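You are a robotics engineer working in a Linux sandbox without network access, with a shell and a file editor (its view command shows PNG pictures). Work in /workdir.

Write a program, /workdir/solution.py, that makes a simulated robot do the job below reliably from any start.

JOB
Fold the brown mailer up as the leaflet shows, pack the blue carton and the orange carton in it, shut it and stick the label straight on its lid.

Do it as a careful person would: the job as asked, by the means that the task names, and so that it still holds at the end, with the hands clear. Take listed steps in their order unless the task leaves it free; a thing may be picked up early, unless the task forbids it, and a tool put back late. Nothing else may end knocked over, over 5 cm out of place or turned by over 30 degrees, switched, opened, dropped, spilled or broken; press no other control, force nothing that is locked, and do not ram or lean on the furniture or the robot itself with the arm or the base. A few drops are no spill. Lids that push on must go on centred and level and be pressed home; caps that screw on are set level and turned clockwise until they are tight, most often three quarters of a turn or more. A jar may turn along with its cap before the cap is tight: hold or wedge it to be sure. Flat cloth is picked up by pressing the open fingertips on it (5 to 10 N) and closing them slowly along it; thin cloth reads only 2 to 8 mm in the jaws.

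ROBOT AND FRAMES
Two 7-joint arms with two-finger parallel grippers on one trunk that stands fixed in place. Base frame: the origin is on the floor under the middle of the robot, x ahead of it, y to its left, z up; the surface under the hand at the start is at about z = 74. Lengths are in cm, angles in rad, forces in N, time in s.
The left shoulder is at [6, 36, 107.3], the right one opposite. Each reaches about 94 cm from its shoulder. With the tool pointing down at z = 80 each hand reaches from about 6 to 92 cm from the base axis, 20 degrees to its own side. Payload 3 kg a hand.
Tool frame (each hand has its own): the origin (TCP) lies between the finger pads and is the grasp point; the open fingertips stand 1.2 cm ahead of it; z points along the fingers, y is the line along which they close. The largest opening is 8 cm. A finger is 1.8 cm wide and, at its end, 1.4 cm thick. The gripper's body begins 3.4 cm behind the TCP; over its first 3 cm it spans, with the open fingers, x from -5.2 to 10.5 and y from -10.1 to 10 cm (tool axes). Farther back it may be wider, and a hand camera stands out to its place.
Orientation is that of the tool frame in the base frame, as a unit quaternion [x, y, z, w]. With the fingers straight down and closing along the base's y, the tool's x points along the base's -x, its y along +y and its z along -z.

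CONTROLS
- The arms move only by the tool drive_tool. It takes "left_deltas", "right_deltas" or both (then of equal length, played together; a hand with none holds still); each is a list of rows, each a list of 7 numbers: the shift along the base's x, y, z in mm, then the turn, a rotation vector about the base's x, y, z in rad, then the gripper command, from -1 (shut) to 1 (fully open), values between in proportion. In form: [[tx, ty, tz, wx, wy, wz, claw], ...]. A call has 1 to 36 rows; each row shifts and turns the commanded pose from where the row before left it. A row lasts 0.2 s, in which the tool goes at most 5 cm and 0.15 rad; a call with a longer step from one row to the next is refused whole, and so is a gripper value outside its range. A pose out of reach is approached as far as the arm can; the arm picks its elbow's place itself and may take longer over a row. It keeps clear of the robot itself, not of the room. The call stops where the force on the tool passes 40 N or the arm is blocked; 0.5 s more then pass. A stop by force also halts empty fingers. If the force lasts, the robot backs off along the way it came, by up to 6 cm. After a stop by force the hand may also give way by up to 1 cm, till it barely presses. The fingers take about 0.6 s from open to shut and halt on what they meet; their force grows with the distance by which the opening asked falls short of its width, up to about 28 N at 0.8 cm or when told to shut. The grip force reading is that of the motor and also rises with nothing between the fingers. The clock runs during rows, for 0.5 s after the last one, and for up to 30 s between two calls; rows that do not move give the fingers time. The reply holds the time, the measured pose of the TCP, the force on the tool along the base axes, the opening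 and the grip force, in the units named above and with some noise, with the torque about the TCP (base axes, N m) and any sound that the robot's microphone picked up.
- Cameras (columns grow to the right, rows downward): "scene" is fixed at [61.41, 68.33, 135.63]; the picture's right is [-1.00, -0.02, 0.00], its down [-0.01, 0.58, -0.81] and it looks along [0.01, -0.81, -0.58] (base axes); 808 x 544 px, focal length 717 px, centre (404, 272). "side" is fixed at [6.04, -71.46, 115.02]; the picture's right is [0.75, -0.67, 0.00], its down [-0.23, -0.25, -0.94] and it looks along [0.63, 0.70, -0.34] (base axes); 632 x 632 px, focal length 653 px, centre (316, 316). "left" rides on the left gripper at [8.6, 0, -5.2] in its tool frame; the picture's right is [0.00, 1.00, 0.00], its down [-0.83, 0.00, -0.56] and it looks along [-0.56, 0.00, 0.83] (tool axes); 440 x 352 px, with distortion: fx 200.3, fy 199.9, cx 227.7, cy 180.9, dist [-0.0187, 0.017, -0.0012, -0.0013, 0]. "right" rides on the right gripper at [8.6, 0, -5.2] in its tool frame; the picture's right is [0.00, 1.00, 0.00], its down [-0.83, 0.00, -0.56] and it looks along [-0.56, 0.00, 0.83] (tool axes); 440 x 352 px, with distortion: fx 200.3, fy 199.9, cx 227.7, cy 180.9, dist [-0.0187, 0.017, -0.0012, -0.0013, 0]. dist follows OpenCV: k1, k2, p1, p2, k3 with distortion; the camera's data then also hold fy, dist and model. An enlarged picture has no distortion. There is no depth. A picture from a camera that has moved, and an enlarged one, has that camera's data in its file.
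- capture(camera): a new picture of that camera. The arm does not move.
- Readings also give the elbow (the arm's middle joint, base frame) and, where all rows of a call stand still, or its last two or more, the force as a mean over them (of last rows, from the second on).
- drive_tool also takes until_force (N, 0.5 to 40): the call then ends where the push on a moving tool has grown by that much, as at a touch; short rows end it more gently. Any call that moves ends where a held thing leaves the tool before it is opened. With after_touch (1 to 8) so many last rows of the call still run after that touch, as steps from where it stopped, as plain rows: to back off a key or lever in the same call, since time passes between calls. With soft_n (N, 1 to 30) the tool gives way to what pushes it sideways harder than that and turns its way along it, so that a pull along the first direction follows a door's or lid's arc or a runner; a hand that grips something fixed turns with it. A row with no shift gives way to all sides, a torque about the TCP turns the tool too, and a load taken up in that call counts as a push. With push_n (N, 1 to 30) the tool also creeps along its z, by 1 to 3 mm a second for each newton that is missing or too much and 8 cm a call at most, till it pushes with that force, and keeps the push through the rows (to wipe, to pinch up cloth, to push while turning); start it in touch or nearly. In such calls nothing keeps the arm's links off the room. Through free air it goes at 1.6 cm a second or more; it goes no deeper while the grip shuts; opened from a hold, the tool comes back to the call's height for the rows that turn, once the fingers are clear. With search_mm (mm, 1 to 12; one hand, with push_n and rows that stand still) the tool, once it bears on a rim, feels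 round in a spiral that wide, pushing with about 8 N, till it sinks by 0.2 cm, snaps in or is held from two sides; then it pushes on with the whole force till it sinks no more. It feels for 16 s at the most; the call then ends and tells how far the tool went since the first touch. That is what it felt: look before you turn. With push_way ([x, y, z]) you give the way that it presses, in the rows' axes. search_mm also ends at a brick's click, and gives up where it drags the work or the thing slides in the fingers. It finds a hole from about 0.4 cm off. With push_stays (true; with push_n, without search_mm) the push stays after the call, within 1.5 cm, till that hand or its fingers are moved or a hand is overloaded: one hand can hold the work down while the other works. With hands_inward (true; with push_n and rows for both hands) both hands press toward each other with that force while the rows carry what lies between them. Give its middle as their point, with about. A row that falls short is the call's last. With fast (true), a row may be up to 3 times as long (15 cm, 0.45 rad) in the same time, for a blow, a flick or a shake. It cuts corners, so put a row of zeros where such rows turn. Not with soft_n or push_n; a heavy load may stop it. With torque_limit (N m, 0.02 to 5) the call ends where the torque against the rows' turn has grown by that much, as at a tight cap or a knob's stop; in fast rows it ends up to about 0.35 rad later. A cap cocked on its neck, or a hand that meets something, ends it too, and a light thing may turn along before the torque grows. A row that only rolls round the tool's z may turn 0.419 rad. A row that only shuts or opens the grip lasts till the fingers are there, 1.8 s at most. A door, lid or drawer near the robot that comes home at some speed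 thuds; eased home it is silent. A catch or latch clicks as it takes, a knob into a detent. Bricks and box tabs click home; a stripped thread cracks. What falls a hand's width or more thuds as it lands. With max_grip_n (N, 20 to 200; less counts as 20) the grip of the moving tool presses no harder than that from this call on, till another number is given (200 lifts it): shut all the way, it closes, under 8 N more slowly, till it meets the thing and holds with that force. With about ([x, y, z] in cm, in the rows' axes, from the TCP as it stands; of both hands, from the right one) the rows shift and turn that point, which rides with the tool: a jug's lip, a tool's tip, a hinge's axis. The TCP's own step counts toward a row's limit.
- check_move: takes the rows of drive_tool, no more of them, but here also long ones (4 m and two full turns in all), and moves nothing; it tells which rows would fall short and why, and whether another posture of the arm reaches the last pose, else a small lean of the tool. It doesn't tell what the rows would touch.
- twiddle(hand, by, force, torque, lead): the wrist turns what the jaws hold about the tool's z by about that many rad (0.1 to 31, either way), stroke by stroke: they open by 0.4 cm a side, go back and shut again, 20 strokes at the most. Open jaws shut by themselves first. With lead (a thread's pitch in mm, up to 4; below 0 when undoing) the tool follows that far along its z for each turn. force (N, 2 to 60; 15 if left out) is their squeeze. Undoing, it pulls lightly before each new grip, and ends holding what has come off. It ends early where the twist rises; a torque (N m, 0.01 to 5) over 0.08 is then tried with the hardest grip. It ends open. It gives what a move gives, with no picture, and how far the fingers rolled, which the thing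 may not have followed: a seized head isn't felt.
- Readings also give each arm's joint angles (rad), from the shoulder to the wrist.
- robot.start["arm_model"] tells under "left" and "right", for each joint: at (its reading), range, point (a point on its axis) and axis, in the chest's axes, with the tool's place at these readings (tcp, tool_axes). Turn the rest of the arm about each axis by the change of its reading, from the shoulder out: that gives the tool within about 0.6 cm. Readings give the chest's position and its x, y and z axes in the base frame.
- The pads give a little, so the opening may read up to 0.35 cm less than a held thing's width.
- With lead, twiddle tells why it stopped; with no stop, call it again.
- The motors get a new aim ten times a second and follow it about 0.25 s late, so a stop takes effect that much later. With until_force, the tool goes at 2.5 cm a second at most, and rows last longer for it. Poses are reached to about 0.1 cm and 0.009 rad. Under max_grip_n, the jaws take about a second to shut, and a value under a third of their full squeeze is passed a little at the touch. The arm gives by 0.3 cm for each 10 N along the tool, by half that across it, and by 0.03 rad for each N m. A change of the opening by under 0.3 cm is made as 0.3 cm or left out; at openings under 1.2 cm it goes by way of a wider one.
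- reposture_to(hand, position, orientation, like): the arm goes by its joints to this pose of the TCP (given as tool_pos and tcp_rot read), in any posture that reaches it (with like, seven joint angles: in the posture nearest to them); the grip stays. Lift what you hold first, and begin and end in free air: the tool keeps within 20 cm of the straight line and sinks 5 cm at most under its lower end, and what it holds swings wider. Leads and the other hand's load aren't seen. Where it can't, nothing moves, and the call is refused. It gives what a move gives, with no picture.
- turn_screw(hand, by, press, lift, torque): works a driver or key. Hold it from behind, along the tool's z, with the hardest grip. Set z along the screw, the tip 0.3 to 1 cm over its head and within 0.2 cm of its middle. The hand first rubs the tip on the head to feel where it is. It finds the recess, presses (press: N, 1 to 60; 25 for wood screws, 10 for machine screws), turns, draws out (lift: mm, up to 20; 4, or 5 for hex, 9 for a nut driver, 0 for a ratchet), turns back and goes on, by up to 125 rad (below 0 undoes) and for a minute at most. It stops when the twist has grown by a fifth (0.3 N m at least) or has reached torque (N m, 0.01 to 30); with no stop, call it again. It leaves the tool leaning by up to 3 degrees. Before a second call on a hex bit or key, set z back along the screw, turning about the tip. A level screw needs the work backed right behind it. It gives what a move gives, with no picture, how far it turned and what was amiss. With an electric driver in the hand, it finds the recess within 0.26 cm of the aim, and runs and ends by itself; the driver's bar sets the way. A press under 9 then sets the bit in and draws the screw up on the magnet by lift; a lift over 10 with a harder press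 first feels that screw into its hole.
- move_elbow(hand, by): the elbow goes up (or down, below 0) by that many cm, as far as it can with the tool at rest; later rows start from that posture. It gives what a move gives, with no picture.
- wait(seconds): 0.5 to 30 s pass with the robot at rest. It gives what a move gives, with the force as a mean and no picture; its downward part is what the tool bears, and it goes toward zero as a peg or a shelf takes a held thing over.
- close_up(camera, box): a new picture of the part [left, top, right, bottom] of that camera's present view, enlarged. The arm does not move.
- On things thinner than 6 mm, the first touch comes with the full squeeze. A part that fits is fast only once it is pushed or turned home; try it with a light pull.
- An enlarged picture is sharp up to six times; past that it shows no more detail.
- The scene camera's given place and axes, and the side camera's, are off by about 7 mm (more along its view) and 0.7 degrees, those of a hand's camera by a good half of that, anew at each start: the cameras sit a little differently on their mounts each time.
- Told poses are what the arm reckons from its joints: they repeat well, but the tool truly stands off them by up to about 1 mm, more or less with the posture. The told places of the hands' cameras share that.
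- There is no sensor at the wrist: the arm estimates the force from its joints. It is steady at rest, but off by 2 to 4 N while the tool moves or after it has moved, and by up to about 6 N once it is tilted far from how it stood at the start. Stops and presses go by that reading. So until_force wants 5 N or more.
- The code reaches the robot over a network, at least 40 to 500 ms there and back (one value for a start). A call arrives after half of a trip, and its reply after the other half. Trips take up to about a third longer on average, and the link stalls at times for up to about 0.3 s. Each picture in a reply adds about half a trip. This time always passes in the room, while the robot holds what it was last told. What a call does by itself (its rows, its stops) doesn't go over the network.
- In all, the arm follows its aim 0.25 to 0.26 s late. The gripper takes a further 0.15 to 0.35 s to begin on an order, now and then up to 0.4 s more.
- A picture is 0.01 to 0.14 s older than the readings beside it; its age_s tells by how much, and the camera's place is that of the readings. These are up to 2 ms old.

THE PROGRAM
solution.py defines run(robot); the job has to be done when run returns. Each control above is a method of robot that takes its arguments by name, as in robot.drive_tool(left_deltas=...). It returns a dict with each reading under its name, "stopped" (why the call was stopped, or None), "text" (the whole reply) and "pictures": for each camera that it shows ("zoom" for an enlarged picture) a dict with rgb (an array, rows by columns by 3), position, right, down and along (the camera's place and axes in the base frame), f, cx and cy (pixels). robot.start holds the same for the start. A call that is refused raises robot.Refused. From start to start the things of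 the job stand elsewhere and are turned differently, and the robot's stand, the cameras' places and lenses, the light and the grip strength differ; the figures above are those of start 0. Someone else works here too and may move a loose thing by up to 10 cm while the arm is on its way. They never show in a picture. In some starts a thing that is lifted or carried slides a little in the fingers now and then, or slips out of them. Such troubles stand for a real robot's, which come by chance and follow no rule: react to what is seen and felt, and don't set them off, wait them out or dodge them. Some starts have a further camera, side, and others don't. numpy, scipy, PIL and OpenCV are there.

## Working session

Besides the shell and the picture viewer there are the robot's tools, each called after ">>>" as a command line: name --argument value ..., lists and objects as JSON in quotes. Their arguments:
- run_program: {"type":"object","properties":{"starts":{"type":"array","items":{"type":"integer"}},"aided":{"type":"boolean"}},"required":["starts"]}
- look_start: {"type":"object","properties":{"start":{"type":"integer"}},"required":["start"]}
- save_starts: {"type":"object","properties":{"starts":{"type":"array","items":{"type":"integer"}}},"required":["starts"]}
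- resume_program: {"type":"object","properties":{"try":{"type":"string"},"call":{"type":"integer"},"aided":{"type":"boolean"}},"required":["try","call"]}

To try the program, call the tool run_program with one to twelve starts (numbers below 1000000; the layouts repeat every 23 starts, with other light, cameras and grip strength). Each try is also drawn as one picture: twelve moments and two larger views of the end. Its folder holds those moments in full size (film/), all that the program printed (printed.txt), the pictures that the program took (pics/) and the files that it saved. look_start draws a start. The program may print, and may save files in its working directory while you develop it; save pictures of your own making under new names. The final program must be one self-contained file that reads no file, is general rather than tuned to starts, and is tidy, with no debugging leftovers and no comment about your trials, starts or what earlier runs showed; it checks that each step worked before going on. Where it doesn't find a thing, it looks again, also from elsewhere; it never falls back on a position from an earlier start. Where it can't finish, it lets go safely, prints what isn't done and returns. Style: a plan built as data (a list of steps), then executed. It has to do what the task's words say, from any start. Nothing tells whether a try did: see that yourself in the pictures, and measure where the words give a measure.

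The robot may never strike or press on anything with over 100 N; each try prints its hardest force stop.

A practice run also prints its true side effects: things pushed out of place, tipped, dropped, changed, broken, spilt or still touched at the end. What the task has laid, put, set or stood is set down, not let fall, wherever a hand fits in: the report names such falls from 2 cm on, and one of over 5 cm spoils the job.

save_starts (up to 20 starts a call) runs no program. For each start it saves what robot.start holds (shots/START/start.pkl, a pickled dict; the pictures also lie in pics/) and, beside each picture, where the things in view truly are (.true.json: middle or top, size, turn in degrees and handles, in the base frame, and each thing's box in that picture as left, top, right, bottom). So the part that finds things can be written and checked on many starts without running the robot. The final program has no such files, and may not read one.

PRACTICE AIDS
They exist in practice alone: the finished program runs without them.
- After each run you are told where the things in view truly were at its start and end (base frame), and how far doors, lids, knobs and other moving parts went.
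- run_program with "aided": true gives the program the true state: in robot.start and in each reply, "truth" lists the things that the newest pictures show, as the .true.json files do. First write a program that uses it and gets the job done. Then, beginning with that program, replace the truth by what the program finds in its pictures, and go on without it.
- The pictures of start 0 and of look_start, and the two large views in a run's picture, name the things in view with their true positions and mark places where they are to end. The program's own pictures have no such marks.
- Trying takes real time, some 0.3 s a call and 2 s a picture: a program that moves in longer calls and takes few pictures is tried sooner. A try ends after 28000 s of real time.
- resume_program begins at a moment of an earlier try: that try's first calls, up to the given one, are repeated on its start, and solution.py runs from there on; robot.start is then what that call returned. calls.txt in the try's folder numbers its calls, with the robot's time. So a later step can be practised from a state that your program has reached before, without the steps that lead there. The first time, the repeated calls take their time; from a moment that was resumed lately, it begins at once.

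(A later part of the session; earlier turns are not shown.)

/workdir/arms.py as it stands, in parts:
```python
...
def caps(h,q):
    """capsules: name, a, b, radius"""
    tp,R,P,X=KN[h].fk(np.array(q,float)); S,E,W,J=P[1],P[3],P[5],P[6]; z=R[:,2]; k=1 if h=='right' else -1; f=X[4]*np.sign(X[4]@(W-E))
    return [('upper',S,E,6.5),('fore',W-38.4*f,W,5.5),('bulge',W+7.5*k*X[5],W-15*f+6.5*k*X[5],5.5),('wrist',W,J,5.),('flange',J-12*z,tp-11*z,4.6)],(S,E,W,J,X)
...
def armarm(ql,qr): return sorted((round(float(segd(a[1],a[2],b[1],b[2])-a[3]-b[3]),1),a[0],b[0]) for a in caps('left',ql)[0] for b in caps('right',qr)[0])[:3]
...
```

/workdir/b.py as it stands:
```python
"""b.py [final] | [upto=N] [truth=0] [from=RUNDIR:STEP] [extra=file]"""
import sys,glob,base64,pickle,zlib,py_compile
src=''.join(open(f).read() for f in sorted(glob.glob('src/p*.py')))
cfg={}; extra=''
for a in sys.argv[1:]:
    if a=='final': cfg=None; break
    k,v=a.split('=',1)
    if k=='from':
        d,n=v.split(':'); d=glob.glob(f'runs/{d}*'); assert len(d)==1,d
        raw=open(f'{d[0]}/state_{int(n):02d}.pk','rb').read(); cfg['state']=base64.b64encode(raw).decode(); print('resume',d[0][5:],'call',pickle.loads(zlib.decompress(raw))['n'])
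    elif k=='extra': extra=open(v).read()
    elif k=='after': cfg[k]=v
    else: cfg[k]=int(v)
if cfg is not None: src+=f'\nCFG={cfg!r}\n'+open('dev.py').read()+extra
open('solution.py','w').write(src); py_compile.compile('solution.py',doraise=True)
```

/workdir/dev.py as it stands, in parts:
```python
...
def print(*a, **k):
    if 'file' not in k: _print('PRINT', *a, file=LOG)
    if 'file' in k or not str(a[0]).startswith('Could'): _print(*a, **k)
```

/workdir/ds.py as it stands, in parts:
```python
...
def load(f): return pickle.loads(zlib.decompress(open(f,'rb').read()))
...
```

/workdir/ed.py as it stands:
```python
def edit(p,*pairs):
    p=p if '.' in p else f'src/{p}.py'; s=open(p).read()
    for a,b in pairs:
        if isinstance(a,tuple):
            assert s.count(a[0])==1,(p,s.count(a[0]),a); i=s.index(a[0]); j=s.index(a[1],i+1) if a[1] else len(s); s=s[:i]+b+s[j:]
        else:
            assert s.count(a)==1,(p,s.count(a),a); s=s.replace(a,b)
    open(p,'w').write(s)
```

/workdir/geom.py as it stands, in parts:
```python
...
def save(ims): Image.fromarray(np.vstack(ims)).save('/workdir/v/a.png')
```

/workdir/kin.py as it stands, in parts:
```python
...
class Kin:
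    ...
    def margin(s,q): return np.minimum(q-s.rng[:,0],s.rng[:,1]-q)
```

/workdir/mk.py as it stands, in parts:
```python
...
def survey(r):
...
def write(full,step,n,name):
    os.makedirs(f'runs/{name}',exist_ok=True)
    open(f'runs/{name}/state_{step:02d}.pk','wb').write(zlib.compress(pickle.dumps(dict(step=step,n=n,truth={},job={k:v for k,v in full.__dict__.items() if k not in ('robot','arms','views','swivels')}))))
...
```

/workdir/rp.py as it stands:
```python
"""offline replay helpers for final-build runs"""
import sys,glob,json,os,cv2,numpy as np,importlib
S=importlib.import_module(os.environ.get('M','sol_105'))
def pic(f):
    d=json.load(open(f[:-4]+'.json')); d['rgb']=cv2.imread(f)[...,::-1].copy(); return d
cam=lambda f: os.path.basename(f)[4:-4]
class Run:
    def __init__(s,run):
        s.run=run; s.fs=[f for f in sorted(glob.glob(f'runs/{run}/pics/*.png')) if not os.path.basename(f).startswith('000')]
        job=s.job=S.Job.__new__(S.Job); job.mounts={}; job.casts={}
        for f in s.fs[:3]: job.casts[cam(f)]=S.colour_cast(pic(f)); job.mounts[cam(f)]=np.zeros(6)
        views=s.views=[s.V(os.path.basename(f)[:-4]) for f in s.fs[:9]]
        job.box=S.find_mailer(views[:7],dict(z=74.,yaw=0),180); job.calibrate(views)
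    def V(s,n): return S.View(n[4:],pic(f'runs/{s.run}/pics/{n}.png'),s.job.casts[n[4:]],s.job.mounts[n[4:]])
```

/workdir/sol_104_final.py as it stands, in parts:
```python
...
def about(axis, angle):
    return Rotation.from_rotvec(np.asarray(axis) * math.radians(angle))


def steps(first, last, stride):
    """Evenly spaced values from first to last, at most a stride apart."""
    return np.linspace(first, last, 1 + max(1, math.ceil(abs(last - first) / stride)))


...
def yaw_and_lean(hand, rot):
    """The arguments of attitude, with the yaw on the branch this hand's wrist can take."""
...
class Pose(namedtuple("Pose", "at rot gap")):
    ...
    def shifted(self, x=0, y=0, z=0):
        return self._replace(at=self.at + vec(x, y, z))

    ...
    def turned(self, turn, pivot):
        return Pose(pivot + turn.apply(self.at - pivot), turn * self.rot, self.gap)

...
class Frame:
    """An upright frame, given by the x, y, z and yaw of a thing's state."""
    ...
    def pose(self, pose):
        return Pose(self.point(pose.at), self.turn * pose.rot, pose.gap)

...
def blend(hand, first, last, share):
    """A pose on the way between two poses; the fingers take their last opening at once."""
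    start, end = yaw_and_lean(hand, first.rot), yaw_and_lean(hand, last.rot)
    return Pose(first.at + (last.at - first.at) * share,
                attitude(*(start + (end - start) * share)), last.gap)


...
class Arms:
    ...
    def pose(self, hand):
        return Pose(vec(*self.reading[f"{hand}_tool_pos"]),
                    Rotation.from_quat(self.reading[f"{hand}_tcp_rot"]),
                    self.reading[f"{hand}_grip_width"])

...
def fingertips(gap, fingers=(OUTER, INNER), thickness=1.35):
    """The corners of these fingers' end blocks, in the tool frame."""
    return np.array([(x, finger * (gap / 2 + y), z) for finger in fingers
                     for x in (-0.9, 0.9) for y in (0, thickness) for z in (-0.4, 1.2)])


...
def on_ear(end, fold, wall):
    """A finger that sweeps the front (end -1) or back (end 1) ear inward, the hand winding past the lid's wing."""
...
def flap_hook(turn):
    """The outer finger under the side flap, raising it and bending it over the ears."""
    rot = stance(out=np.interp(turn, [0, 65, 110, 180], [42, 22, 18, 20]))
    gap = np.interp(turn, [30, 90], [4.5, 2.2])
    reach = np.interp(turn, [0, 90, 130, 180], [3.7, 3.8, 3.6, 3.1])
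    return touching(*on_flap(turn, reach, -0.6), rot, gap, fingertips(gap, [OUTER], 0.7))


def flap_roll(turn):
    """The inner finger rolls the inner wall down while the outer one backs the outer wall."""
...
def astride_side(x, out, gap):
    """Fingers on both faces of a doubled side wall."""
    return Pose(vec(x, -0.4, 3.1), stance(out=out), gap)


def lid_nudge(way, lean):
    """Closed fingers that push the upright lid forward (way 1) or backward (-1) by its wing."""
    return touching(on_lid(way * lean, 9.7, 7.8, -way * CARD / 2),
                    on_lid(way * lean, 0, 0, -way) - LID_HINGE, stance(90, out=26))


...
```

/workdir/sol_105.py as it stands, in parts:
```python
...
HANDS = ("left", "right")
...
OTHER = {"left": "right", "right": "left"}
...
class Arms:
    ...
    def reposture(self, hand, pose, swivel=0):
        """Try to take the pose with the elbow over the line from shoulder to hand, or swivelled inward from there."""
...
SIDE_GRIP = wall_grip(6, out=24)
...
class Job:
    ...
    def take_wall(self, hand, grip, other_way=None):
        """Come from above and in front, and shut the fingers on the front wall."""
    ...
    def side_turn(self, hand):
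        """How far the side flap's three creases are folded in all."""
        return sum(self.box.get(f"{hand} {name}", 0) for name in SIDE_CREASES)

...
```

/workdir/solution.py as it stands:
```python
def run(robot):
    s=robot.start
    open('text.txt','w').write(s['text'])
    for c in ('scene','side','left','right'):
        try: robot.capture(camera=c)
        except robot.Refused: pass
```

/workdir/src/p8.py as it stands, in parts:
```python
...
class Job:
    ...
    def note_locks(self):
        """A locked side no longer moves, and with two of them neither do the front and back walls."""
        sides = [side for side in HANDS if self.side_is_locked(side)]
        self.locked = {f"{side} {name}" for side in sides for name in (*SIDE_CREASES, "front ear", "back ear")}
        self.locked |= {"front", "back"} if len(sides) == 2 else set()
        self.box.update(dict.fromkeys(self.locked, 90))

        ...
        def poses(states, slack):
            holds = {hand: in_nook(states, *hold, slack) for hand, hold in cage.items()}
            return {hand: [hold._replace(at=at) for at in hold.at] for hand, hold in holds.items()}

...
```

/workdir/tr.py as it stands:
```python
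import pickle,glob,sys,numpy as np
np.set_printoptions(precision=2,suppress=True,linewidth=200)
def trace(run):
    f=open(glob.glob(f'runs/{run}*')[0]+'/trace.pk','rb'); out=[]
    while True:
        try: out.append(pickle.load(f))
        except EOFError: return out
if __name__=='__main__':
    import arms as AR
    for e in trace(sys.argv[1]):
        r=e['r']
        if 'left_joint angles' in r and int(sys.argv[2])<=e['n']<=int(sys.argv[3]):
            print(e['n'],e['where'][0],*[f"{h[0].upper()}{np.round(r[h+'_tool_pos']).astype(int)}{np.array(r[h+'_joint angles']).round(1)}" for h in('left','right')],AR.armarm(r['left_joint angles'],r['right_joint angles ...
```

```bash
cd /workdir; cat > mk2.py <<'E'
from mk import *
r=Run('104_start412'); full=survey(r)
full.box=pickle.load(open('s412.pk','rb'))['box']; full.creased={'front','back'}; full.parked={'blue','orange'}
full.box.update({f'right {n}':90 for n in S.SIDE_CREASES})
full.clicks_before={'left':-1}; full.note_locks()
write(full,11,199,'y412')
E
python3 mk2.py; python3 b.py from=y412:11 upto=12 tries=1
cat > t94.py <<'E'
import numpy as np, arms as AR, sol_105 as S
np.set_printoptions(precision=1,suppress=True,linewidth=200)
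def family(h,pose):
    out=[]
    b=np.arctan2(pose.at[1]+36*S.SIGN[h],pose.at[0]-6); roll=b-np.radians(S.yaw_and_lean(h,pose.rot)[0])
    for sw in (-1,-.5,0,.5,1):
        like=S.vec(S.SIGN[h]*b,.3,0,2.1,.5,.8,S.SIGN[h]*roll)+sw*S.SWIVEL
        q,e=AR.KN[h].ik(pose.at,pose.rot,like); out.append((sw,q,e,AR.KN[h].margin(q).min()))
    return out
for yaw in (-90,-85,-95):
  F=S.Frame(57.3,-7.8,74,yaw)
  for hand in ('right','left'):
    o=S.OTHER[hand]
    for nm,w in (('roll205',S.flap_roll(205)),('astride',S.astride_side(8.05,-2,2.3))):
        A=family(o,F.pose(S.SIDE_GRIP.on(o))); B=family(hand,F.pose(w.on(hand)))
        print(yaw,hand,nm,'worker margins',[f'{b[3]:.2f}' for b in B])
        if yaw==-90 or nm=='astride':
          for a in A:
            print('   holder',a[0],a[1],f'e{a[2]:.1f} m{a[3]:.2f}',[AR.armarm(*((a[1],b[1]) if o=='left' else (b[1],a[1])))[0][0] for b in B])
E
python3 t94.py
```

```text
resume y412 call 199
-90 right roll205 worker margins ['0.81', '0.80', '0.81', '0.85', '0.88']
   holder -1 [ 0.   0.7  0.6  2.2 -0.2  0.1 -1. ] e0.0 m0.68 [9.8, 9.7, 7.9, 6.2, 5.3]
   holder -0.5 [ 0.2  0.7  0.5  2.2  0.3  0.1 -1.3] e0.0 m0.68 [7.7, 5.6, 3.9, 3.5, 3.2]
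   holder 0 [ 0.4  0.6  0.3  2.1  0.9  0.2 -1.8] e0.0 m0.78 [3.9, 1.6, -0.4, -1.2, -1.5]
   holder 0.5 [ 0.9  0.6 -0.2  2.1  1.2  0.4 -2. ] e0.0 m0.96 [2.6, 0.1, -2.3, -3.4, -3.8]
   holder 1 [ 1.2  0.7 -0.6  2.1  1.5  0.6 -2. ] e0.0 m0.98 [2.3, -0.2, -2.7, -4.0, -4.4]
-90 right astride worker margins ['0.88', '0.86', '0.85', '0.87', '0.91']
   holder -1 [ 0.   0.7  0.6  2.2 -0.2  0.1 -1. ] e0.0 m0.68 [8.6, 8.6, 6.6, 4.0, 1.8]
   holder -0.5 [ 0.2  0.7  0.5  2.2  0.3  0.1 -1.3] e0.0 m0.68 [7.3, 5.3, 2.8, 0.5, -1.2]
   holder 0 [ 0.4  0.6  0.3  2.1  0.9  0.2 -1.8] e0.0 m0.78 [3.7, 1.7, -1.1, -3.9, -5.8]
   holder 0.5 [ 0.9  0.6 -0.2  2.1  1.2  0.4 -2. ] e0.0 m0.96 [2.6, 0.5, -2.4, -5.5, -7.8]
   holder 1 [ 1.2  0.7 -0.6  2.1  1.5  0.6 -2. ] e0.0 m0.98 [2.3, 0.3, -2.6, -5.8, -8.3]
-90 left roll205 worker margins ['1.01', '1.03', '1.05', '1.04', '0.91']
   holder -1 [-0.4  0.6  0.7  2.4 -0.   0.1 -1.4] e0.0 m0.60 [9.8, 8.2, 5.5, 3.8, 3.0]
   holder -0.5 [-0.2  0.6  0.6  2.4  0.6  0.1 -1.8] e0.0 m0.63 [6.6, 4.3, 1.3, -0.8, -1.8]
   holder 0 [ 0.2  0.5  0.3  2.3  1.1  0.3 -2.2] e0.0 m0.69 [5.4, 3.1, -0.1, -2.7, -4.1]
   holder 0.5 [ 0.7  0.5 -0.2  2.3  1.3  0.5 -2.3] e0.0 m0.72 [5.4, 3.2, 0.0, -2.7, -4.3]
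   holder 1 [ 1.1  0.6 -0.6  2.3  1.5  0.6 -2.4] e0.0 m0.74 [5.5, 3.3, 0.2, -2.6, -4.3]
-90 left astride worker margins ['0.97', '1.02', '1.03', '0.96', '0.81']
   holder -1 [-0.4  0.6  0.7  2.4 -0.   0.1 -1.4] e0.0 m0.60 [8.6, 7.2, 4.7, 2.1, 0.2]
   holder -0.5 [-0.2  0.6  0.6  2.4  0.6  0.1 -1.8] e0.0 m0.63 [5.2, 3.4, 0.9, -1.9, -4.0]
   holder 0 [ 0.2  0.5  0.3  2.3  1.1  0.3 -2.2] e0.0 m0.69 [4.0, 2.4, -0.0, -2.8, -4.8]
   holder 0.5 [ 0.7  0.5 -0.2  2.3  1.3  0.5 -2.3] e0.0 m0.72 [3.6, 2.6, 0.2, -2.5, -4.4]
   holder 1 [ 1.1  0.6 -0.6  2.3  1.5  0.6 -2.4] e0.0 m0.74 [3.3, 2.7, 0.4, -2.2, -4.2]
-85 right roll205 worker margins ['0.84', '0.83', '0.84', '0.87', '0.91']
-85 right astride worker margins ['0.90', '0.88', '0.87', '0.89', '0.93']
   holder -1 [ 0.1  0.7  0.6  2.2 -0.2  0.  -0.8] e0.0 m0.62 [8.6, 8.6, 6.0, 3.1, 1.2]
   holder -0.5 [ 0.2  0.7  0.5  2.2  0.3  0.  -1.2] e0.0 m0.63 [7.6, 5.7, 3.4, 1.5, -0.1]
   holder 0 [ 0.4  0.6  0.3  2.1  0.9  0.1 -1.7] e0.0 m0.71 [3.4, 1.4, -1.3, -3.6, -5.1]
   holder 0.5 [ 0.9  0.6 -0.1  2.1  1.3  0.3 -1.9] e0.0 m0.91 [1.8, -0.2, -3.1, -6.0, -7.7]
   holder 1 [ 1.3  0.7 -0.6  2.1  1.5  0.5 -2. ] e0.0 m0.97 [1.5, -0.5, -3.5, -6.4, -8.4]
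-85 left roll205 worker margins ['1.02', '1.00', '1.02', '1.05', '0.92']
-85 left astride worker margins ['0.98', '1.03', '1.04', '0.97', '0.82']
   holder -1 [-0.4  0.6  0.7  2.4  0.   0.2 -1.5] e0.0 m0.63 [8.6, 7.1, 4.5, 1.8, -0.1]
   holder -0.5 [-0.2  0.5  0.6  2.4  0.5  0.2 -1.9] e0.0 m0.66 [5.9, 4.1, 1.6, -1.3, -3.3]
   holder 0 [ 0.2  0.5  0.2  2.3  1.   0.3 -2.2] e0.0 m0.71 [4.4, 3.4, 1.0, -1.8, -3.8]
   holder 0.5 [ 0.7  0.5 -0.2  2.3  1.2  0.5 -2.3] e0.0 m0.74 [3.4, 3.4, 1.3, -1.4, -3.4]
   holder 1 [ 1.   0.6 -0.6  2.3  1.4  0.7 -2.4] e0.0 m0.76 [3.0, 3.0, 1.5, -1.1, -3.1]
-95 right roll205 worker margins ['0.78', '0.77', '0.78', '0.82', '0.85']
-95 right astride worker margins ['0.86', '0.83', '0.83', '0.85', '0.89']
   holder -1 [-0.   0.7  0.6  2.2 -0.1  0.2 -1.1] e0.0 m0.73 [8.6, 8.6, 6.0, 3.7, 1.9]
   holder -0.5 [ 0.1  0.7  0.5  2.2  0.3  0.2 -1.5] e0.0 m0.74 [7.3, 5.2, 2.4, -0.1, -2.0]
   holder 0 [ 0.5  0.6  0.2  2.1  0.8  0.3 -1.8] e0.0 m0.85 [4.3, 2.2, -0.7, -3.7, -5.9]
   holder 0.5 [ 0.9  0.6 -0.2  2.1  1.2  0.5 -2. ] e0.0 m0.97 [3.4, 1.4, -1.6, -4.8, -7.3]
   holder 1 [ 1.2  0.7 -0.6  2.   1.4  0.7 -2.1] e0.0 m0.99 [3.2, 1.2, -1.7, -4.9, -7.5]
-95 left roll205 worker margins ['0.99', '1.05', '1.08', '1.03', '0.90']
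-95 left astride worker margins ['0.96', '1.01', '1.02', '0.94', '0.80']
   holder -1 [-0.4  0.6  0.7  2.5 -0.   0.  -1.3] e0.0 m0.57 [8.6, 7.4, 5.0, 2.6, 0.7]
   holder -0.5 [-0.2  0.6  0.7  2.4  0.6  0.1 -1.8] e0.0 m0.60 [4.6, 2.9, 0.4, -2.3, -4.4]
   holder 0 [ 0.1  0.5  0.3  2.4  1.1  0.2 -2.2] e0.0 m0.68 [3.1, 1.4, -1.0, -3.8, -5.8]
   holder 0.5 [ 0.7  0.5 -0.2  2.3  1.4  0.4 -2.3] e0.0 m0.71 [3.1, 1.6, -0.8, -3.5, -5.4]
   holder 1 [ 1.1  0.5 -0.6  2.3  1.5  0.6 -2.3] e0.0 m0.72 [3.2, 1.6, -0.7, -3.4, -5.3]
```

>>> resume_program --try "104_start412" --call 199 --aided true

```text
start 412: the program ran to its end; ended at 582 s after 25 calls; force stops 1, the hardest at 47 N; side effects: none; picture: runs/107_start412/film.png
truly, at the start (base frame, cm): brown mailer middle [63.8, -27.7, 74.1], turned -18.0 degrees; blue carton middle [66.2, -44.7, 75.1], turned 90.0 degrees; brown mailer inside top [63.9, -27.3, 74.3], turned -18.0 degrees; orange carton middle [78.2, -45.1, 75.1], turned -164.0 degrees; label middle [71.6, 23.8, 81.5], turned -76.0 degrees; brown mailer left lid wing middle [59.6, -9.4, 74.1], turned to 0.0 degrees (shut 90.0, open 0.0); brown mailer left front ear middle [51.0, -31.8, 74.1], turned to -0.0 degrees (shut 90.0, open 0.0); brown mailer left back ear middle [55.9, -16.8, 74.1], turned to 0.0 degrees (shut 90.0, open 0.0); brown mailer front wall middle [61.3, -35.3, 74.1], turned to 0.0 degrees (shut 90.0, open 0.0); brown mailer tuck flap middle [71.1, -5.4, 74.1], turned to -0.0 degrees (shut 90.0, open 0.0); brown mailer lid middle [68.7, -12.5, 74.1], turned to -0.0 degrees (shut 90.0, open 0.0); brown mailer left wall top middle [50.0, -23.2, 74.1], turned to -0.0 degrees (shut 90.0, open 0.0); brown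 mailer left outer wall middle [52.9, -24.1, 74.1], turned to -0.0 degrees (shut 90.0, open 0.0); brown mailer left inner wall middle [47.2, -22.2, 74.1], turned to -0.0 degrees (shut 90.0, open 0.0); label feeder middle [76.1, 24.8, 77.7], turned -76.0 degrees; brown mailer back wall middle [66.3, -20.0, 74.1], turned to -0.0 degrees (shut 90.0, open 0.0)
truly, at the end (base frame, cm): brown mailer middle [57.4, -7.4, 74.1], turned -85.0 degrees; blue carton middle [66.2, -44.7, 75.1], turned 90.0 degrees; brown mailer inside top [57.8, -7.4, 74.3], turned -85.0 degrees; orange carton middle [78.2, -45.1, 75.1], turned -164.0 degrees; label middle [71.6, 23.8, 81.5], turned -76.0 degrees; brown mailer right lid wing middle [64.9, -16.4, 84.7], turned to -1.7 degrees (shut 90.0, open 0.0); brown mailer left lid wing middle [63.2, 2.7, 84.7], turned to 1.2 degrees (shut 90.0, open 0.0); brown mailer right inner wall middle [58.3, -18.0, 81.3], turned to 6.7 degrees (shut 90.0, open 0.0); brown mailer right wall top middle [58.4, -19.3, 78.6], turned to 58.5 degrees (shut 90.0, open 0.0); brown mailer right outer wall middle [58.2, -17.8, 76.2], turned to 51.7 degrees (shut 90.0, open 0.0); label feeder middle [76.1, 24.8, 77.7], turned -76.0 degrees; brown mailer left wall top middle [56.7, 1.1, 79.5], turned to 89.9 degrees (shut 90.0, open 0.0); brown mailer right back ear middle [61.2, -15.6, 76.7], turned to 90.7 degrees (shut 90.0, open 0.0); brown mailer left back ear middle [59.8, 1.4, 76.7], turned to 89.4 degrees (shut 90.0, open 0.0); brown mailer right front ear middle [55.0, -16.0, 76.7], turned to 91.8 degrees (shut 90.0, open 0.0); brown mailer tuck flap middle [65.5, -6.7, 92.0], turned to -0.0 degrees (shut 90.0, open 0.0)
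truly, parts that move: brown mailer left lid wing turns from 90 (shut) to 0 (open) degrees: 0 at the start, 0 to 1.3 on the way, 1.2 at the end; brown mailer left front ear turns from 90 (shut) to 0 (open) degrees: -0 at the start, -0 to 89.4 on the way, 89.4 at the end; brown mailer left back ear turns from 90 (shut) to 0 (open) degrees: 0 at the start, 0 to 89.4 on the way, 89.4 at the end; brown mailer front wall turns from 90 (shut) to 0 (open) degrees: 0 at the start, 0 to 88.4 on the way, 88.3 at the end; brown mailer tuck flap turns from 90 (shut) to 0 (open) degrees: -0 at the start, -0 to -0 on the way, -0 at the end; brown mailer lid turns from 90 (shut) to 0 (open) degrees: -0 at the start, -22.1 to -0 on the way, -9.4 at the end; brown mailer left wall top turns from 90 (shut) to 0 (open) degrees: -0 at the start, -0 to 90 on the way, 89.9 at the end; brown mailer left outer wall turns from 90 (shut) to 0 (open) degrees: -0 at the start, -0 to 89.4 on the way, 89.4 at the end
GAVE UP fold and lock the right side every try has failed
```

```bash
cd /workdir; cat runs/107_start412/log.txt | cut -c1-240; ls runs/107_start412/pics | grep png | tr '\n' ' '; python3 - <<'E'
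from PIL import Image
import glob
fs=sorted(glob.glob('/workdir/runs/107_start412/pics/*_s*.png'))
print(fs)
ims=[]
for f in fs:
    im=Image.open(f)
    if 'scene' in f: im=im.crop((310,130,550,330)).resize((600,500),Image.LANCZOS)
    else: im=im.crop((160,220,400,420)).resize((600,500),Image.LANCZOS)
    ims.append(im)
o=Image.new('RGB',(1200,500*((len(ims)+1)//2)))
for i,im in enumerate(ims): o.paste(im,(i%2*600,i//2*500))
o.save('/workdir/v/a.png')
E
```

```text
201 528s go_home:1156<look:1262 L[2,-1,-1]w8.0 R[1,1,1]w8.0 Lbe=89 Lo=89 Lt=90 Li=89 Lw=1 Ro=52 Rt=58 Ri=11 Rw=-2 M=(57.3,-7.5,0.1,-85) B=(66.2,-44.7,1.1,90) O=(78.2,-45.1,1.1,-164) Lb=(71.6,23.8,7.5,-76)
202 528s look:1263 Rbe=89
LOOK 528s err [0.09 0.19 0.15] Lbe=89 Lo=89 Lt=90 Li=89 Rbe=89(-5) Ro=52 Rt=58(-15) Ri=11(+20)
== 11 fold and lock the right side (call 204)
205 537s take_wall:1197<fold_side:1540 L[2,0,-1]w6.0 fw=88 bw=88 l=-8 Lfe=89 Rfe=89
207 540s take_wall:1199<fold_side:1540 L[2,0,-1]w2.0 
208 541s take_wall:1200<fold_side:1540 L[2,0,-1]w0.3 M=(57.4,-7.5,0.2,-85)
209 543s nudge_lid:1562<fold_side:1544 R[2,-1,0]w0.0 M=(57.3,-7.5,0.2,-85)
210 548s nudge_lid:1563<fold_side:1544 R[-2,0,2]w0.0 fw=87 l=-22 Rw=-11 M=(57.5,-7.4,0.2,-84,t1)
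211 550s nudge_lid:1564<fold_side:1544 R[0,0,0]w0.0 fw=88 Rw=-2 M=(57.4,-7.5,0.2,-85)
212 556s fold_side:1552 R[1,-1,1]w4.6 Ro=69 Rt=72 Ri=12 M=(57.3,-7.5,0.2,-85)
213 558s fold_side:1554 R[2,-3,6]w4.3 Rfe=91 Rbe=90 Ro=72 Rt=98 Ri=7 STOP stopped in row 10 (right hand): the force on the tool passed its limit at 47 N (the readings are from after the stop); the commanded pose is now the measured one
PRINT Could not fold and lock the right side this time: stopped in row 10 (right hand): the force on the tool passed its limit at 47 N (the readings are from after the stop); the commanded pose is now the measured one.
216 561s let_go:1173 R[-1,-2,6]w2.9 Rfe=92 Rbe=91 Ro=80 Rt=90 Ri=5 M=(57.4,-7.4,0.2,-85) STOP stopped in row 2 (right hand): the force on the tool changed by as much as was asked; the commanded pose now lies on the row's line, as far along 
217 563s let_go:1180 L[4,0,0]w1.8 M=(57.4,-7.4,0.1,-85)
218 565s let_go:1181 L[3,0,0]w1.8 Ro=79 Rt=91
219 567s let_go:1180 R[1,-1,1]w4.4 Rt=86 Ri=8
220 569s let_go:1181 R[1,1,-1]w4.4 l=-9 Rt=58 Ri=7
221 574s go_home:1156<look:1262 L[1,0,1]w8.0 R[2,1,0]w8.0 Ro=52
222 575s go_home:1164<look:1262 L[2,-1,0]w8.0 
LOOK 575s err [ 0.11  0.18 -0.31] l=-9 Lfe=89 Rfe=92(-6) Rt=58(-30) Ri=7(+35)
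GAVE UP fold and lock the right side every try has failed
PRINT GAVE UP fold and lock the right side every try has failed
242_right.png 244_left.png 245_right.png 246_scene.png 248_left.png 256_scene.png 257_side.png 265_left.png 266_right.png 267_scene.png ['/workdir/runs/107_start412/pics/246_scene.png', '/workdir/runs/107_start412/pics/256_scene.png', '/workdir/runs/107_start412/pics/257_side.png', '/workdir/runs/107_start412/pics/267_scene.png']
```

View /workdir/v/a.png

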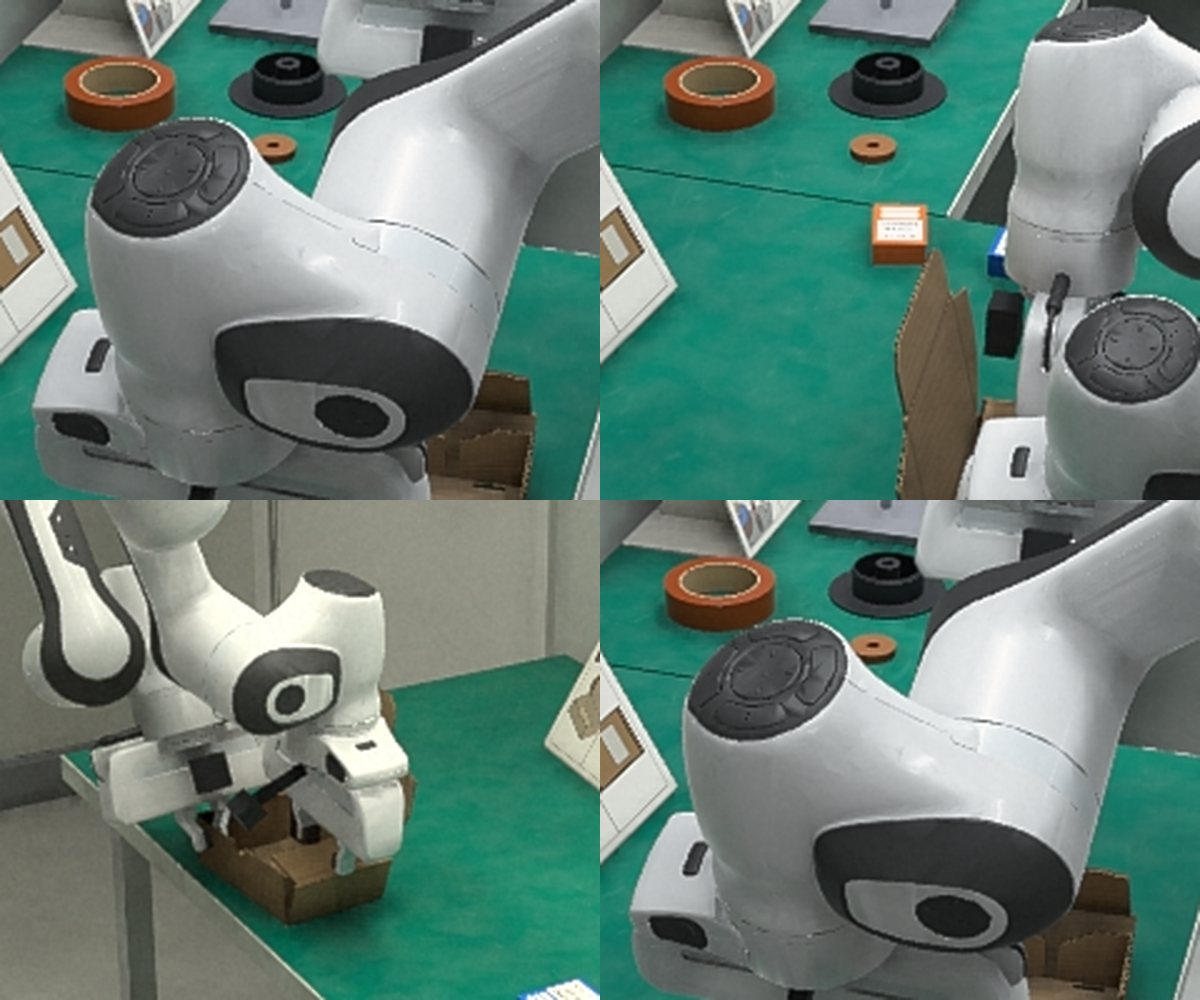

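```bash
cd /workdir; cat > t95.py <<'E'
import numpy as np, importlib,os
S=importlib.import_module(os.environ.get('M','sol_105'))
np.set_printoptions(precision=2,suppress=True,linewidth=200)
for t in (80,115,138,150,*S.steps(150,240,7)[1:]):
    p=S.flap_roll(t); o=p.at+p.rot.apply(S.fingertips(p.gap,[S.OUTER],0.7)); i=p.at+p.rot.apply(S.fingertips(p.gap,[S.INNER]))
    print(round(t),p.at,'gap',round(p.gap,2),'outer pad x',o[:,0].min().round(2),'low',o[:,2].min().round(2),'inner x',i[:,0].max().round(2),'low',i[:,2].min().round(2))
E
python3 t95.py; grep -h -A1 "fold_side:15[0-9][0-9] " runs/08[4-9]*/log.txt runs/09*/log.txt | grep -o "Ro=[0-9]* Rt=[0-9]* Ri=[0-9]*\|Lo=[0-9]* Lt=[0-9]* Li=[0-9]*" | awk -F'[= ]' '$4<80{print $2}' | sort -n | uniq -c | tr '\n' ';'; python3 tr.py 107 205 222
```

```text
80 [14.45 -0.4   8.92] gap 4.6 outer pad x 16.13 low 6.69 inner x 12.47 low 8.67
115 [11.13 -0.4   9.7 ] gap 4.6 outer pad x 13.04 low 7.76 inner x 9.01 low 9.14
138 [ 9.61 -0.4   9.06] gap 4.6 outer pad x 11.57 low 7.2 inner x 7.47 low 8.43
150 [ 8.89 -0.4   8.5 ] gap 4.6 outer pad x 10.86 low 6.65 inner x 6.74 low 7.85
157 [ 8.5  -0.4   8.11] gap 4.6 outer pad x 10.47 low 6.27 inner x 6.35 low 7.45
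164 [ 8.15 -0.4   7.66] gap 4.6 outer pad x 10.12 low 5.83 inner x 5.99 low 7.0
171 [ 7.85 -0.4   7.24] gap 4.6 outer pad x 9.84 low 5.42 inner x 5.7 low 6.57
178 [ 7.72 -0.4   6.84] gap 4.79 outer pad x 9.8 low 5.0 inner x 5.46 low 6.18
185 [ 7.63 -0.4   6.4 ] gap 4.96 outer pad x 9.8 low 4.55 inner x 5.29 low 5.74
192 [ 7.51 -0.4   5.96] gap 4.91 outer pad x 9.67 low 4.15 inner x 5.19 low 5.29
198 [ 7.41 -0.4   5.58] gap 4.75 outer pad x 9.53 low 3.84 inner x 5.15 low 4.82
205 [ 7.34 -0.4   5.19] gap 4.52 outer pad x 9.39 low 3.54 inner x 5.17 low 4.35
212 [ 7.31 -0.4   4.81] gap 4.24 outer pad x 9.25 low 3.25 inner x 5.26 low 3.9
219 [ 7.3  -0.4   4.44] gap 3.9 outer pad x 9.12 low 2.97 inner x 5.4 low 3.46
226 [ 7.42 -0.4   4.16] gap 3.57 outer pad x 9.1 low 2.76 inner x 5.67 low 3.12
233 [ 7.56 -0.4   3.92] gap 3.23 outer pad x 9.1 low 2.59 inner x 5.97 low 2.82
240 [ 7.71 -0.4   3.71] gap 2.86 outer pad x 9.1 low 2.44 inner x 6.3 low 2.56
      7 3;      6 4;      3 46;     11 47;     36 48;     20 49;      5 50;      3 78;      8 79;     14 80;     15 81;     14 82;      6 83;      2 84;205 take_wall:1197 L[49 -2 85][ 0.2  0.4  0.5  2.3  0.5  0.2 -1.3] R[ 63 -31  94][-0.3  0.3  0.3  2.1  0.4  0.8 -1.8] (25.8, 'bulge', 'bulge')
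207 take_wall:1199 L[51 -2 78][ 0.2  0.6  0.5  2.2  0.5  0.1 -1.4] R[ 63 -31  94][-0.3  0.3  0.3  2.1  0.4  0.8 -1.8] (27.1, 'bulge', 'bulge')
208 take_wall:1200 L[51 -2 78][ 0.2  0.6  0.5  2.2  0.5  0.1 -1.4] R[ 63 -31  94][-0.3  0.3  0.3  2.1  0.4  0.8 -1.8] (27.1, 'bulge', 'bulge')
209 nudge_lid:1562 L[51 -2 78][ 0.2  0.6  0.5  2.2  0.5  0.1 -1.4] R[ 56 -17  86][-0.2  0.3  0.4  2.3  0.6  0.6 -1.9] (12.6, 'bulge', 'bulge')
210 nudge_lid:1563 L[51 -2 78][ 0.2  0.6  0.5  2.2  0.5  0.1 -1.4] R[ 67 -16  87][-0.1  0.6  0.3  1.9  0.4  0.7 -1.8] (17.8, 'bulge', 'bulge')
211 nudge_lid:1564 L[51 -2 78][ 0.2  0.6  0.5  2.2  0.5  0.1 -1.4] R[ 61 -27  89][-0.3  0.3  0.4  2.2  0.5  0.7 -2. ] (23.2, 'bulge', 'bulge')
212 fold_side:1552 L[51 -2 78][ 0.2  0.6  0.5  2.2  0.5  0.1 -1.4] R[ 58 -16  82][ 0.2  0.4  0.1  2.2  0.4  0.5 -0.1] (6.5, 'bulge', 'bulge')
213 fold_side:1554 L[51 -2 78][ 0.2  0.6  0.5  2.2  0.5  0.1 -1.4] R[ 58 -15  81][0.4 0.5 0.  2.2 0.3 0.4 0.1] (3.6, 'bulge', 'bulge')
216 let_go:1173 L[51 -2 78][ 0.2  0.6  0.5  2.2  0.5  0.1 -1.4] R[ 58 -15  81][0.4 0.5 0.  2.2 0.3 0.4 0.1] (3.8, 'bulge', 'bulge')
217 let_go:1180 L[51 -2 78][ 0.2  0.6  0.5  2.2  0.5  0.1 -1.4] R[ 58 -15  81][0.4 0.5 0.  2.2 0.3 0.4 0.1] (3.8, 'bulge', 'bulge')
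218 let_go:1181 L[51  1 85][ 0.1  0.4  0.6  2.3  0.5  0.2 -1.4] R[ 58 -15  81][0.4 0.5 0.  2.2 0.3 0.4 0.1] (6.5, 'bulge', 'bulge')
219 let_go:1180 L[51  1 85][ 0.1  0.4  0.6  2.3  0.5  0.2 -1.4] R[ 58 -15  81][0.4 0.5 0.  2.2 0.3 0.4 0.1] (6.5, 'bulge', 'bulge')
220 let_go:1181 L[51  1 85][ 0.1  0.4  0.6  2.3  0.5  0.2 -1.4] R[ 58 -16  89][ 0.4  0.3 -0.   2.2  0.2  0.6  0.1] (7.8, 'bulge', 'bulge')
221 go_home:1156 L[63 17 94][-0.2  0.3  0.5  2.1  0.3  0.7 -1.5] R[ 63 -31  94][-0.1  0.3  0.1  2.1  0.4  0.8 -1.9] (35.2, 'bulge', 'bulge')
222 go_home:1164 L[63 17 94][-0.1  0.3  0.3  2.1  0.4  0.7 -1.6] R[ 63 -31  94][-0.1  0.3  0.1  2.1  0.4  0.8 -1.9] (34.7, 'bulge', 'bulge')
```

```bash
cd /workdir; cat > t96.py <<'E'
import numpy as np, arms as AR, sol_105 as S
np.set_printoptions(precision=1,suppress=True,linewidth=200)
def sol(h,pose,sw):
    b=np.arctan2(pose.at[1]+36*S.SIGN[h],pose.at[0]-6); roll=b-np.radians(S.yaw_and_lean(h,pose.rot)[0])
    like=S.vec(S.SIGN[h]*b,.3,0,2.1,.5,.8,S.SIGN[h]*roll)+sw*S.SWIVEL
    return AR.KN[h].ik(pose.at,pose.rot,like)
def follow(h,q,poses):
    for a,b in zip(poses,poses[1:]):
        for s in np.linspace(0,1,12)[1:]:
            p=S.blend(h,a,b,s); q,e=AR.KN[h].ik(p.at,p.rot,q)
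    return q,e
low=lambda h,q: min((round(min(c[1][2],c[2][2])-c[3]-74),c[0]) for c in AR.caps(h,q)[0])
for bx,by in ((57,-8),(52,-8),(63,-8),(57,-16),(57,0)):
  F=S.Frame(bx,by,74,-90); H=S.Frame(63,by,74,-90)
  for hand in ('right','left'):
    o=S.OTHER[hand]; P=lambda p,h:F.pose(p.on(h))
    for sw in (0,-.5,-1):
        q,_=sol(o,H.pose(S.HOME.on(o)),sw)
        qg,e=follow(o,q,[H.pose(S.HOME.on(o)),P(S.SIDE_GRIP.shifted(8,-2,12),o),P(S.SIDE_GRIP,o)])
        qt,e2=follow(o,qg,[P(S.SIDE_GRIP,o),P(S.SIDE_GRIP.turned(S.about(S.Y,14),(9 if hand=='right' else 20)*S.X),o)])
        qf,_=follow(o,q,[H.pose(S.HOME.on(o)),P(S.ON_FLAP,o)])
        out=[]
        for sw2 in (0,-.5,-1):
            w,_=sol(hand,H.pose(S.HOME.on(hand)),sw2)
            w,_=follow(hand,w,[H.pose(S.HOME.on(hand))]+[P(p,hand) for p in (S.lid_nudge(-1,-20),S.flap_hook(0),S.flap_hook(190),S.flap_roll(205),S.astride_side(8.05,-2,2.3))])
            out.append(AR.armarm(*((qg,w) if o=='left' else (w,qg)))[0][0])
        w,_=sol(hand,H.pose(S.HOME.on(hand)),1); ears=[]
        for end,f,wall in ((1,150,79),(-1,145,85)):
            w,_=follow(hand,w,[H.pose(S.HOME.on(hand)),P(S.on_ear(end,-30,wall),hand),P(S.on_ear(end,f,wall),hand)]) if end==1 else follow(hand,w,[P(S.on_ear(1,150,79),hand),P(S.on_ear(end,-30,wall),hand),P(S.on_ear(end,f,wall),hand)])
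            ears.append(AR.armarm(*((qf,w) if o=='left' else (w,qf)))[0][0])
        print((bx,by),hand[0],'holder',sw,qg,f'm{AR.KN[o].margin(qg).min():.2f} tilt m{AR.KN[o].margin(qt).min():.2f} e{e2:.1f}',low(o,qt),'side',out,'ears',ears)
E
python3 t96.py
```

```text
(57, -8) r holder 0 [ 0.5  0.6  0.3  2.1  0.9  0.2 -1.8] m0.78 tilt m0.74 e0.0 (8, 'wrist') side [-3.1, -1.6, -0.4] ears [-0.8, 7.2]
(57, -8) r holder -0.5 [ 0.2  0.7  0.5  2.2  0.4  0.1 -1.4] m0.69 tilt m0.55 e0.0 (8, 'wrist') side [0.2, 1.5, 2.6] ears [1.3, 9.6]
(57, -8) r holder -1 [ 0.1  0.7  0.6  2.2 -0.   0.1 -1.1] m0.67 tilt m0.53 e0.0 (8, 'wrist') side [3.8, 5.0, 5.9] ears [4.8, 13.2]
(57, -8) l holder 0 [ 0.2  0.5  0.3  2.4  1.1  0.3 -2.2] m0.68 tilt m0.66 e0.0 (10, 'wrist') side [-2.0, -0.8, 0.3] ears [4.8, 8.8]
(57, -8) l holder -0.5 [-0.2  0.5  0.6  2.4  0.7  0.1 -1.9] m0.63 tilt m0.60 e0.0 (10, 'wrist') side [-1.5, -0.3, 0.8] ears [3.9, 9.0]
(57, -8) l holder -1 [-0.4  0.6  0.7  2.4  0.2  0.1 -1.6] m0.59 tilt m0.54 e0.0 (10, 'wrist') side [0.9, 2.1, 3.1] ears [4.8, 11.0]
(52, -8) r holder 0 [ 0.5  0.6  0.3  2.2  1.1  0.1 -1.9] m0.71 tilt m0.72 e0.0 (8, 'wrist') side [-3.7, -2.1, -1.0] ears [-1.5, 6.6]
(52, -8) r holder -0.5 [ 0.2  0.6  0.5  2.3  0.6  0.  -1.5] m0.60 tilt m0.42 e0.0 (8, 'wrist') side [-0.5, 0.8, 1.8] ears [0.8, 9.2]
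(52, -8) r holder -1 [ 0.1  0.6  0.6  2.3  0.2 -0.  -1.2] m0.57 tilt m0.42 e0.0 (8, 'wrist') side [3.2, 4.4, 5.2] ears [4.9, 13.2]
(52, -8) l holder 0 [ 0.2  0.4  0.3  2.5  1.3  0.2 -2.4] m0.57 tilt m0.53 e0.0 (10, 'wrist') side [-1.1, 0.0, 0.9] ears [5.5, 8.8]
(52, -8) l holder -0.5 [-0.2  0.5  0.7  2.5  1.   0.1 -2.1] m0.52 tilt m0.50 e0.0 (10, 'wrist') side [-1.6, -0.4, 0.5] ears [3.9, 8.5]
(52, -8) l holder -1 [-0.4  0.5  0.8  2.6  0.5  0.  -1.8] m0.46 tilt m0.40 e0.0 (10, 'wrist') side [-0.2, 0.9, 1.8] ears [4.5, 10.5]
(63, -8) r holder 0 [ 0.4  0.7  0.2  2.   0.7  0.3 -1.7] m0.88 tilt m0.84 e0.0 (8, 'wrist') side [-2.6, -1.1, 0.2] ears [0.1, 7.9]
(63, -8) r holder -0.5 [ 0.2  0.7  0.4  2.   0.3  0.2 -1.4] m0.80 tilt m0.69 e0.0 (8, 'wrist') side [0.5, 1.9, 3.0] ears [1.9, 10.1]
(63, -8) r holder -1 [ 0.   0.8  0.6  2.  -0.1  0.2 -1.1] m0.79 tilt m0.67 e0.0 (8, 'wrist') side [3.8, 5.0, 6.1] ears [4.7, 13.1]
(63, -8) l holder 0 [ 0.2  0.6  0.2  2.2  0.9  0.3 -2. ] m0.84 tilt m0.82 e0.0 (10, 'wrist') side [-2.3, -1.0, 0.1] ears [4.6, 9.0]
(63, -8) l holder -0.5 [-0.2  0.6  0.5  2.2  0.4  0.2 -1.8] m0.80 tilt m0.76 e0.0 (10, 'wrist') side [-0.9, 0.3, 1.5] ears [4.2, 9.7]
(63, -8) l holder -1 [-0.4  0.7  0.7  2.3  0.   0.2 -1.4] m0.78 tilt m0.73 e0.0 (10, 'wrist') side [1.9, 3.0, 4.1] ears [5.3, 11.6]
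(57, -16) r holder 0 [ 0.6  0.7  0.2  2.   0.7  0.2 -1.5] m0.80 tilt m0.64 e0.0 (8, 'wrist') side [-1.3, -0.2, 0.9] ears [0.3, 8.4]
(57, -16) r holder -0.5 [ 0.4  0.7  0.4  2.   0.3  0.2 -1.2] m0.73 tilt m0.54 e0.0 (8, 'wrist') side [2.3, 3.3, 4.3] ears [3.8, 11.7]
(57, -16) r holder -1 [ 0.2  0.8  0.5  2.  -0.2  0.1 -0.9] m0.72 tilt m0.54 e0.0 (8, 'wrist') side [3.4, 5.2, 6.6] ears [7.5, 15.4]
(57, -16) l holder 0 [ 0.   0.4  0.3  2.4  1.   0.3 -2.3] m0.62 tilt m0.61 e0.0 (10, 'wrist') side [-0.5, 0.5, 1.5] ears [8.0, 10.7]
(57, -16) l holder -0.5 [-0.4  0.5  0.6  2.5  0.7  0.2 -2.1] m0.57 tilt m0.57 e0.0 (10, 'wrist') side [-0.8, 0.3, 1.3] ears [6.7, 10.4]
(57, -16) l holder -1 [-0.6  0.6  0.8  2.5  0.2  0.1 -1.7] m0.53 tilt m0.51 e0.0 (10, 'wrist') side [0.7, 1.8, 2.8] ears [6.8, 11.5]
(57, 0) r holder 0 [ 0.3  0.5  0.3  2.3  1.   0.2 -2. ] m0.78 tilt m0.79 e0.0 (8, 'wrist') side [-3.2, -1.7, -0.6] ears [1.4, 7.4]
(57, 0) r holder -0.5 [ 0.   0.6  0.6  2.3  0.6  0.1 -1.7] m0.69 tilt m0.61 e0.0 (8, 'wrist') side [-1.3, 0.1, 1.2] ears [1.5, 8.7]
(57, 0) r holder -1 [-0.1  0.6  0.6  2.3  0.1  0.1 -1.4] m0.65 tilt m0.57 e0.0 (8, 'wrist') side [2.0, 3.2, 4.2] ears [3.8, 11.6]
(57, 0) l holder 0 [ 0.3  0.5  0.3  2.3  1.   0.2 -2. ] m0.78 tilt m0.75 e0.0 (10, 'wrist') side [-3.2, -1.7, -0.5] ears [1.4, 7.4]
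(57, 0) l holder -0.5 [ 0.   0.6  0.6  2.3  0.6  0.1 -1.7] m0.69 tilt m0.66 e0.0 (10, 'wrist') side [-1.3, 0.1, 1.2] ears [1.6, 8.7]
(57, 0) l holder -1 [-0.1  0.6  0.6  2.3  0.1  0.1 -1.4] m0.65 tilt m0.61 e0.0 (10, 'wrist') side [2.0, 3.2, 4.2] ears [3.8, 11.6]
```

```bash
cd /workdir; cat > e2.py <<'E'
from ed import edit
edit('p5',('''        return reply["stopped"] or ("a pose is out of reach" if "out of reach" in reply["text"] else None)
''','''        return reply["stopped"] or next((line for line in reply["text"].splitlines() if "out of reach" in line), None)
'''),('''            self.reposture(hand, self.aim[hand])

''','''            self.swivel(hand, 0)

    def swivel(self, hand, way):
        """Take the elbow inward (way 1), outward (-1) or to the middle (0), the tool staying where it is."""
        self.reposture(hand, self.aim[hand], way)

'''))
edit('p8',('''        self.arms.reposture(hand, self.arms.aim[hand], swivel=1)
''','''        self.arms.swivel(hand, 1)
        self.arms.swivel(OTHER[hand], -1)
'''),('''self.side_turn(hand)
        self.take_wall(OTHER[hand], SIDE_GRIP)
''','''self.side_turn(hand)
        for arm in HANDS:
            self.arms.swivel(arm, -1)
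        self.take_wall(OTHER[hand], SIDE_GRIP)
'''),('''        self.arms.reposture("left", self.arms.aim["left"], next(self.swivels))
''','''        self.arms.swivel("left", next(self.swivels))
'''),('''steps(150, 240, 7)], speed=5)''','''steps(150, 240, 5)], speed=5)'''))
edit('p6',('''np.interp(turn, [185, 220], [9.8, 9.1]) - pad, 4.6 if turn < 190 else 1.1)''','''np.interp(turn, [185, 205, 220], [11.4, 9.4, 9.1]) - pad, 6 if turn < 185 else 1.1)'''))
E
python3 e2.py; python3 b.py final; cp solution.py sol_105.py; sed -i 's/steps(150,240,7)/steps(150,240,5)/' t95.py; python3 t95.py; python3 b.py from=y412:11 upto=12 tries=1
```

```text
80 [15.1  -0.4   8.66] gap 6 outer pad x 17.43 low 6.16 inner x 12.47 low 8.67
115 [11.8  -0.4   9.52] gap 6 outer pad x 14.39 low 7.4 inner x 9.01 low 9.14
138 [10.29 -0.4   8.9 ] gap 6 outer pad x 12.93 low 6.87 inner x 7.47 low 8.43
150 [ 9.57 -0.4   8.34] gap 6 outer pad x 12.22 low 6.33 inner x 6.74 low 7.85
155 [ 9.29 -0.4   8.06] gap 6 outer pad x 11.94 low 6.06 inner x 6.46 low 7.57
160 [ 9.02 -0.4   7.76] gap 6 outer pad x 11.68 low 5.77 inner x 6.18 low 7.26
165 [ 8.77 -0.4   7.43] gap 6 outer pad x 11.44 low 5.45 inner x 5.93 low 6.92
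170 [ 8.65 -0.4   7.11] gap 6.17 outer pad x 11.4 low 5.12 inner x 5.72 low 6.61
175 [ 8.56 -0.4   6.83] gap 6.35 outer pad x 11.4 low 4.82 inner x 5.55 low 6.34
180 [ 8.48 -0.4   6.52] gap 6.49 outer pad x 11.4 low 4.51 inner x 5.4 low 6.04
185 [ 8.43 -0.4   6.2 ] gap 6.6 outer pad x 11.4 low 4.18 inner x 5.28 low 5.72
190 [ 8.14 -0.4   5.92] gap 6.16 outer pad x 10.9 low 3.96 inner x 5.21 low 5.39
195 [ 7.86 -0.4   5.69] gap 5.65 outer pad x 10.4 low 3.84 inner x 5.16 low 5.05
200 [ 7.59 -0.4   5.45] gap 5.11 outer pad x 9.9 low 3.71 inner x 5.15 low 4.72
205 [ 7.35 -0.4   5.21] gap 4.54 outer pad x 9.4 low 3.56 inner x 5.17 low 4.38
210 [ 7.32 -0.4   4.94] gap 4.34 outer pad x 9.3 low 3.35 inner x 5.22 low 4.05
215 [ 7.3  -0.4   4.67] gap 4.12 outer pad x 9.2 low 3.14 inner x 5.31 low 3.73
220 [ 7.3 -0.4  4.4] gap 3.86 outer pad x 9.1 low 2.94 inner x 5.42 low 3.41
225 [ 7.4  -0.4   4.21] gap 3.63 outer pad x 9.1 low 2.79 inner x 5.62 low 3.17
230 [ 7.5  -0.4   4.03] gap 3.38 outer pad x 9.1 low 2.66 inner x 5.84 low 2.95
235 [ 7.6  -0.4   3.86] gap 3.13 outer pad x 9.1 low 2.55 inner x 6.06 low 2.75
240 [ 7.71 -0.4   3.71] gap 2.86 outer pad x 9.1 low 2.44 inner x 6.3 low 2.56
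resume y412 call 199
```

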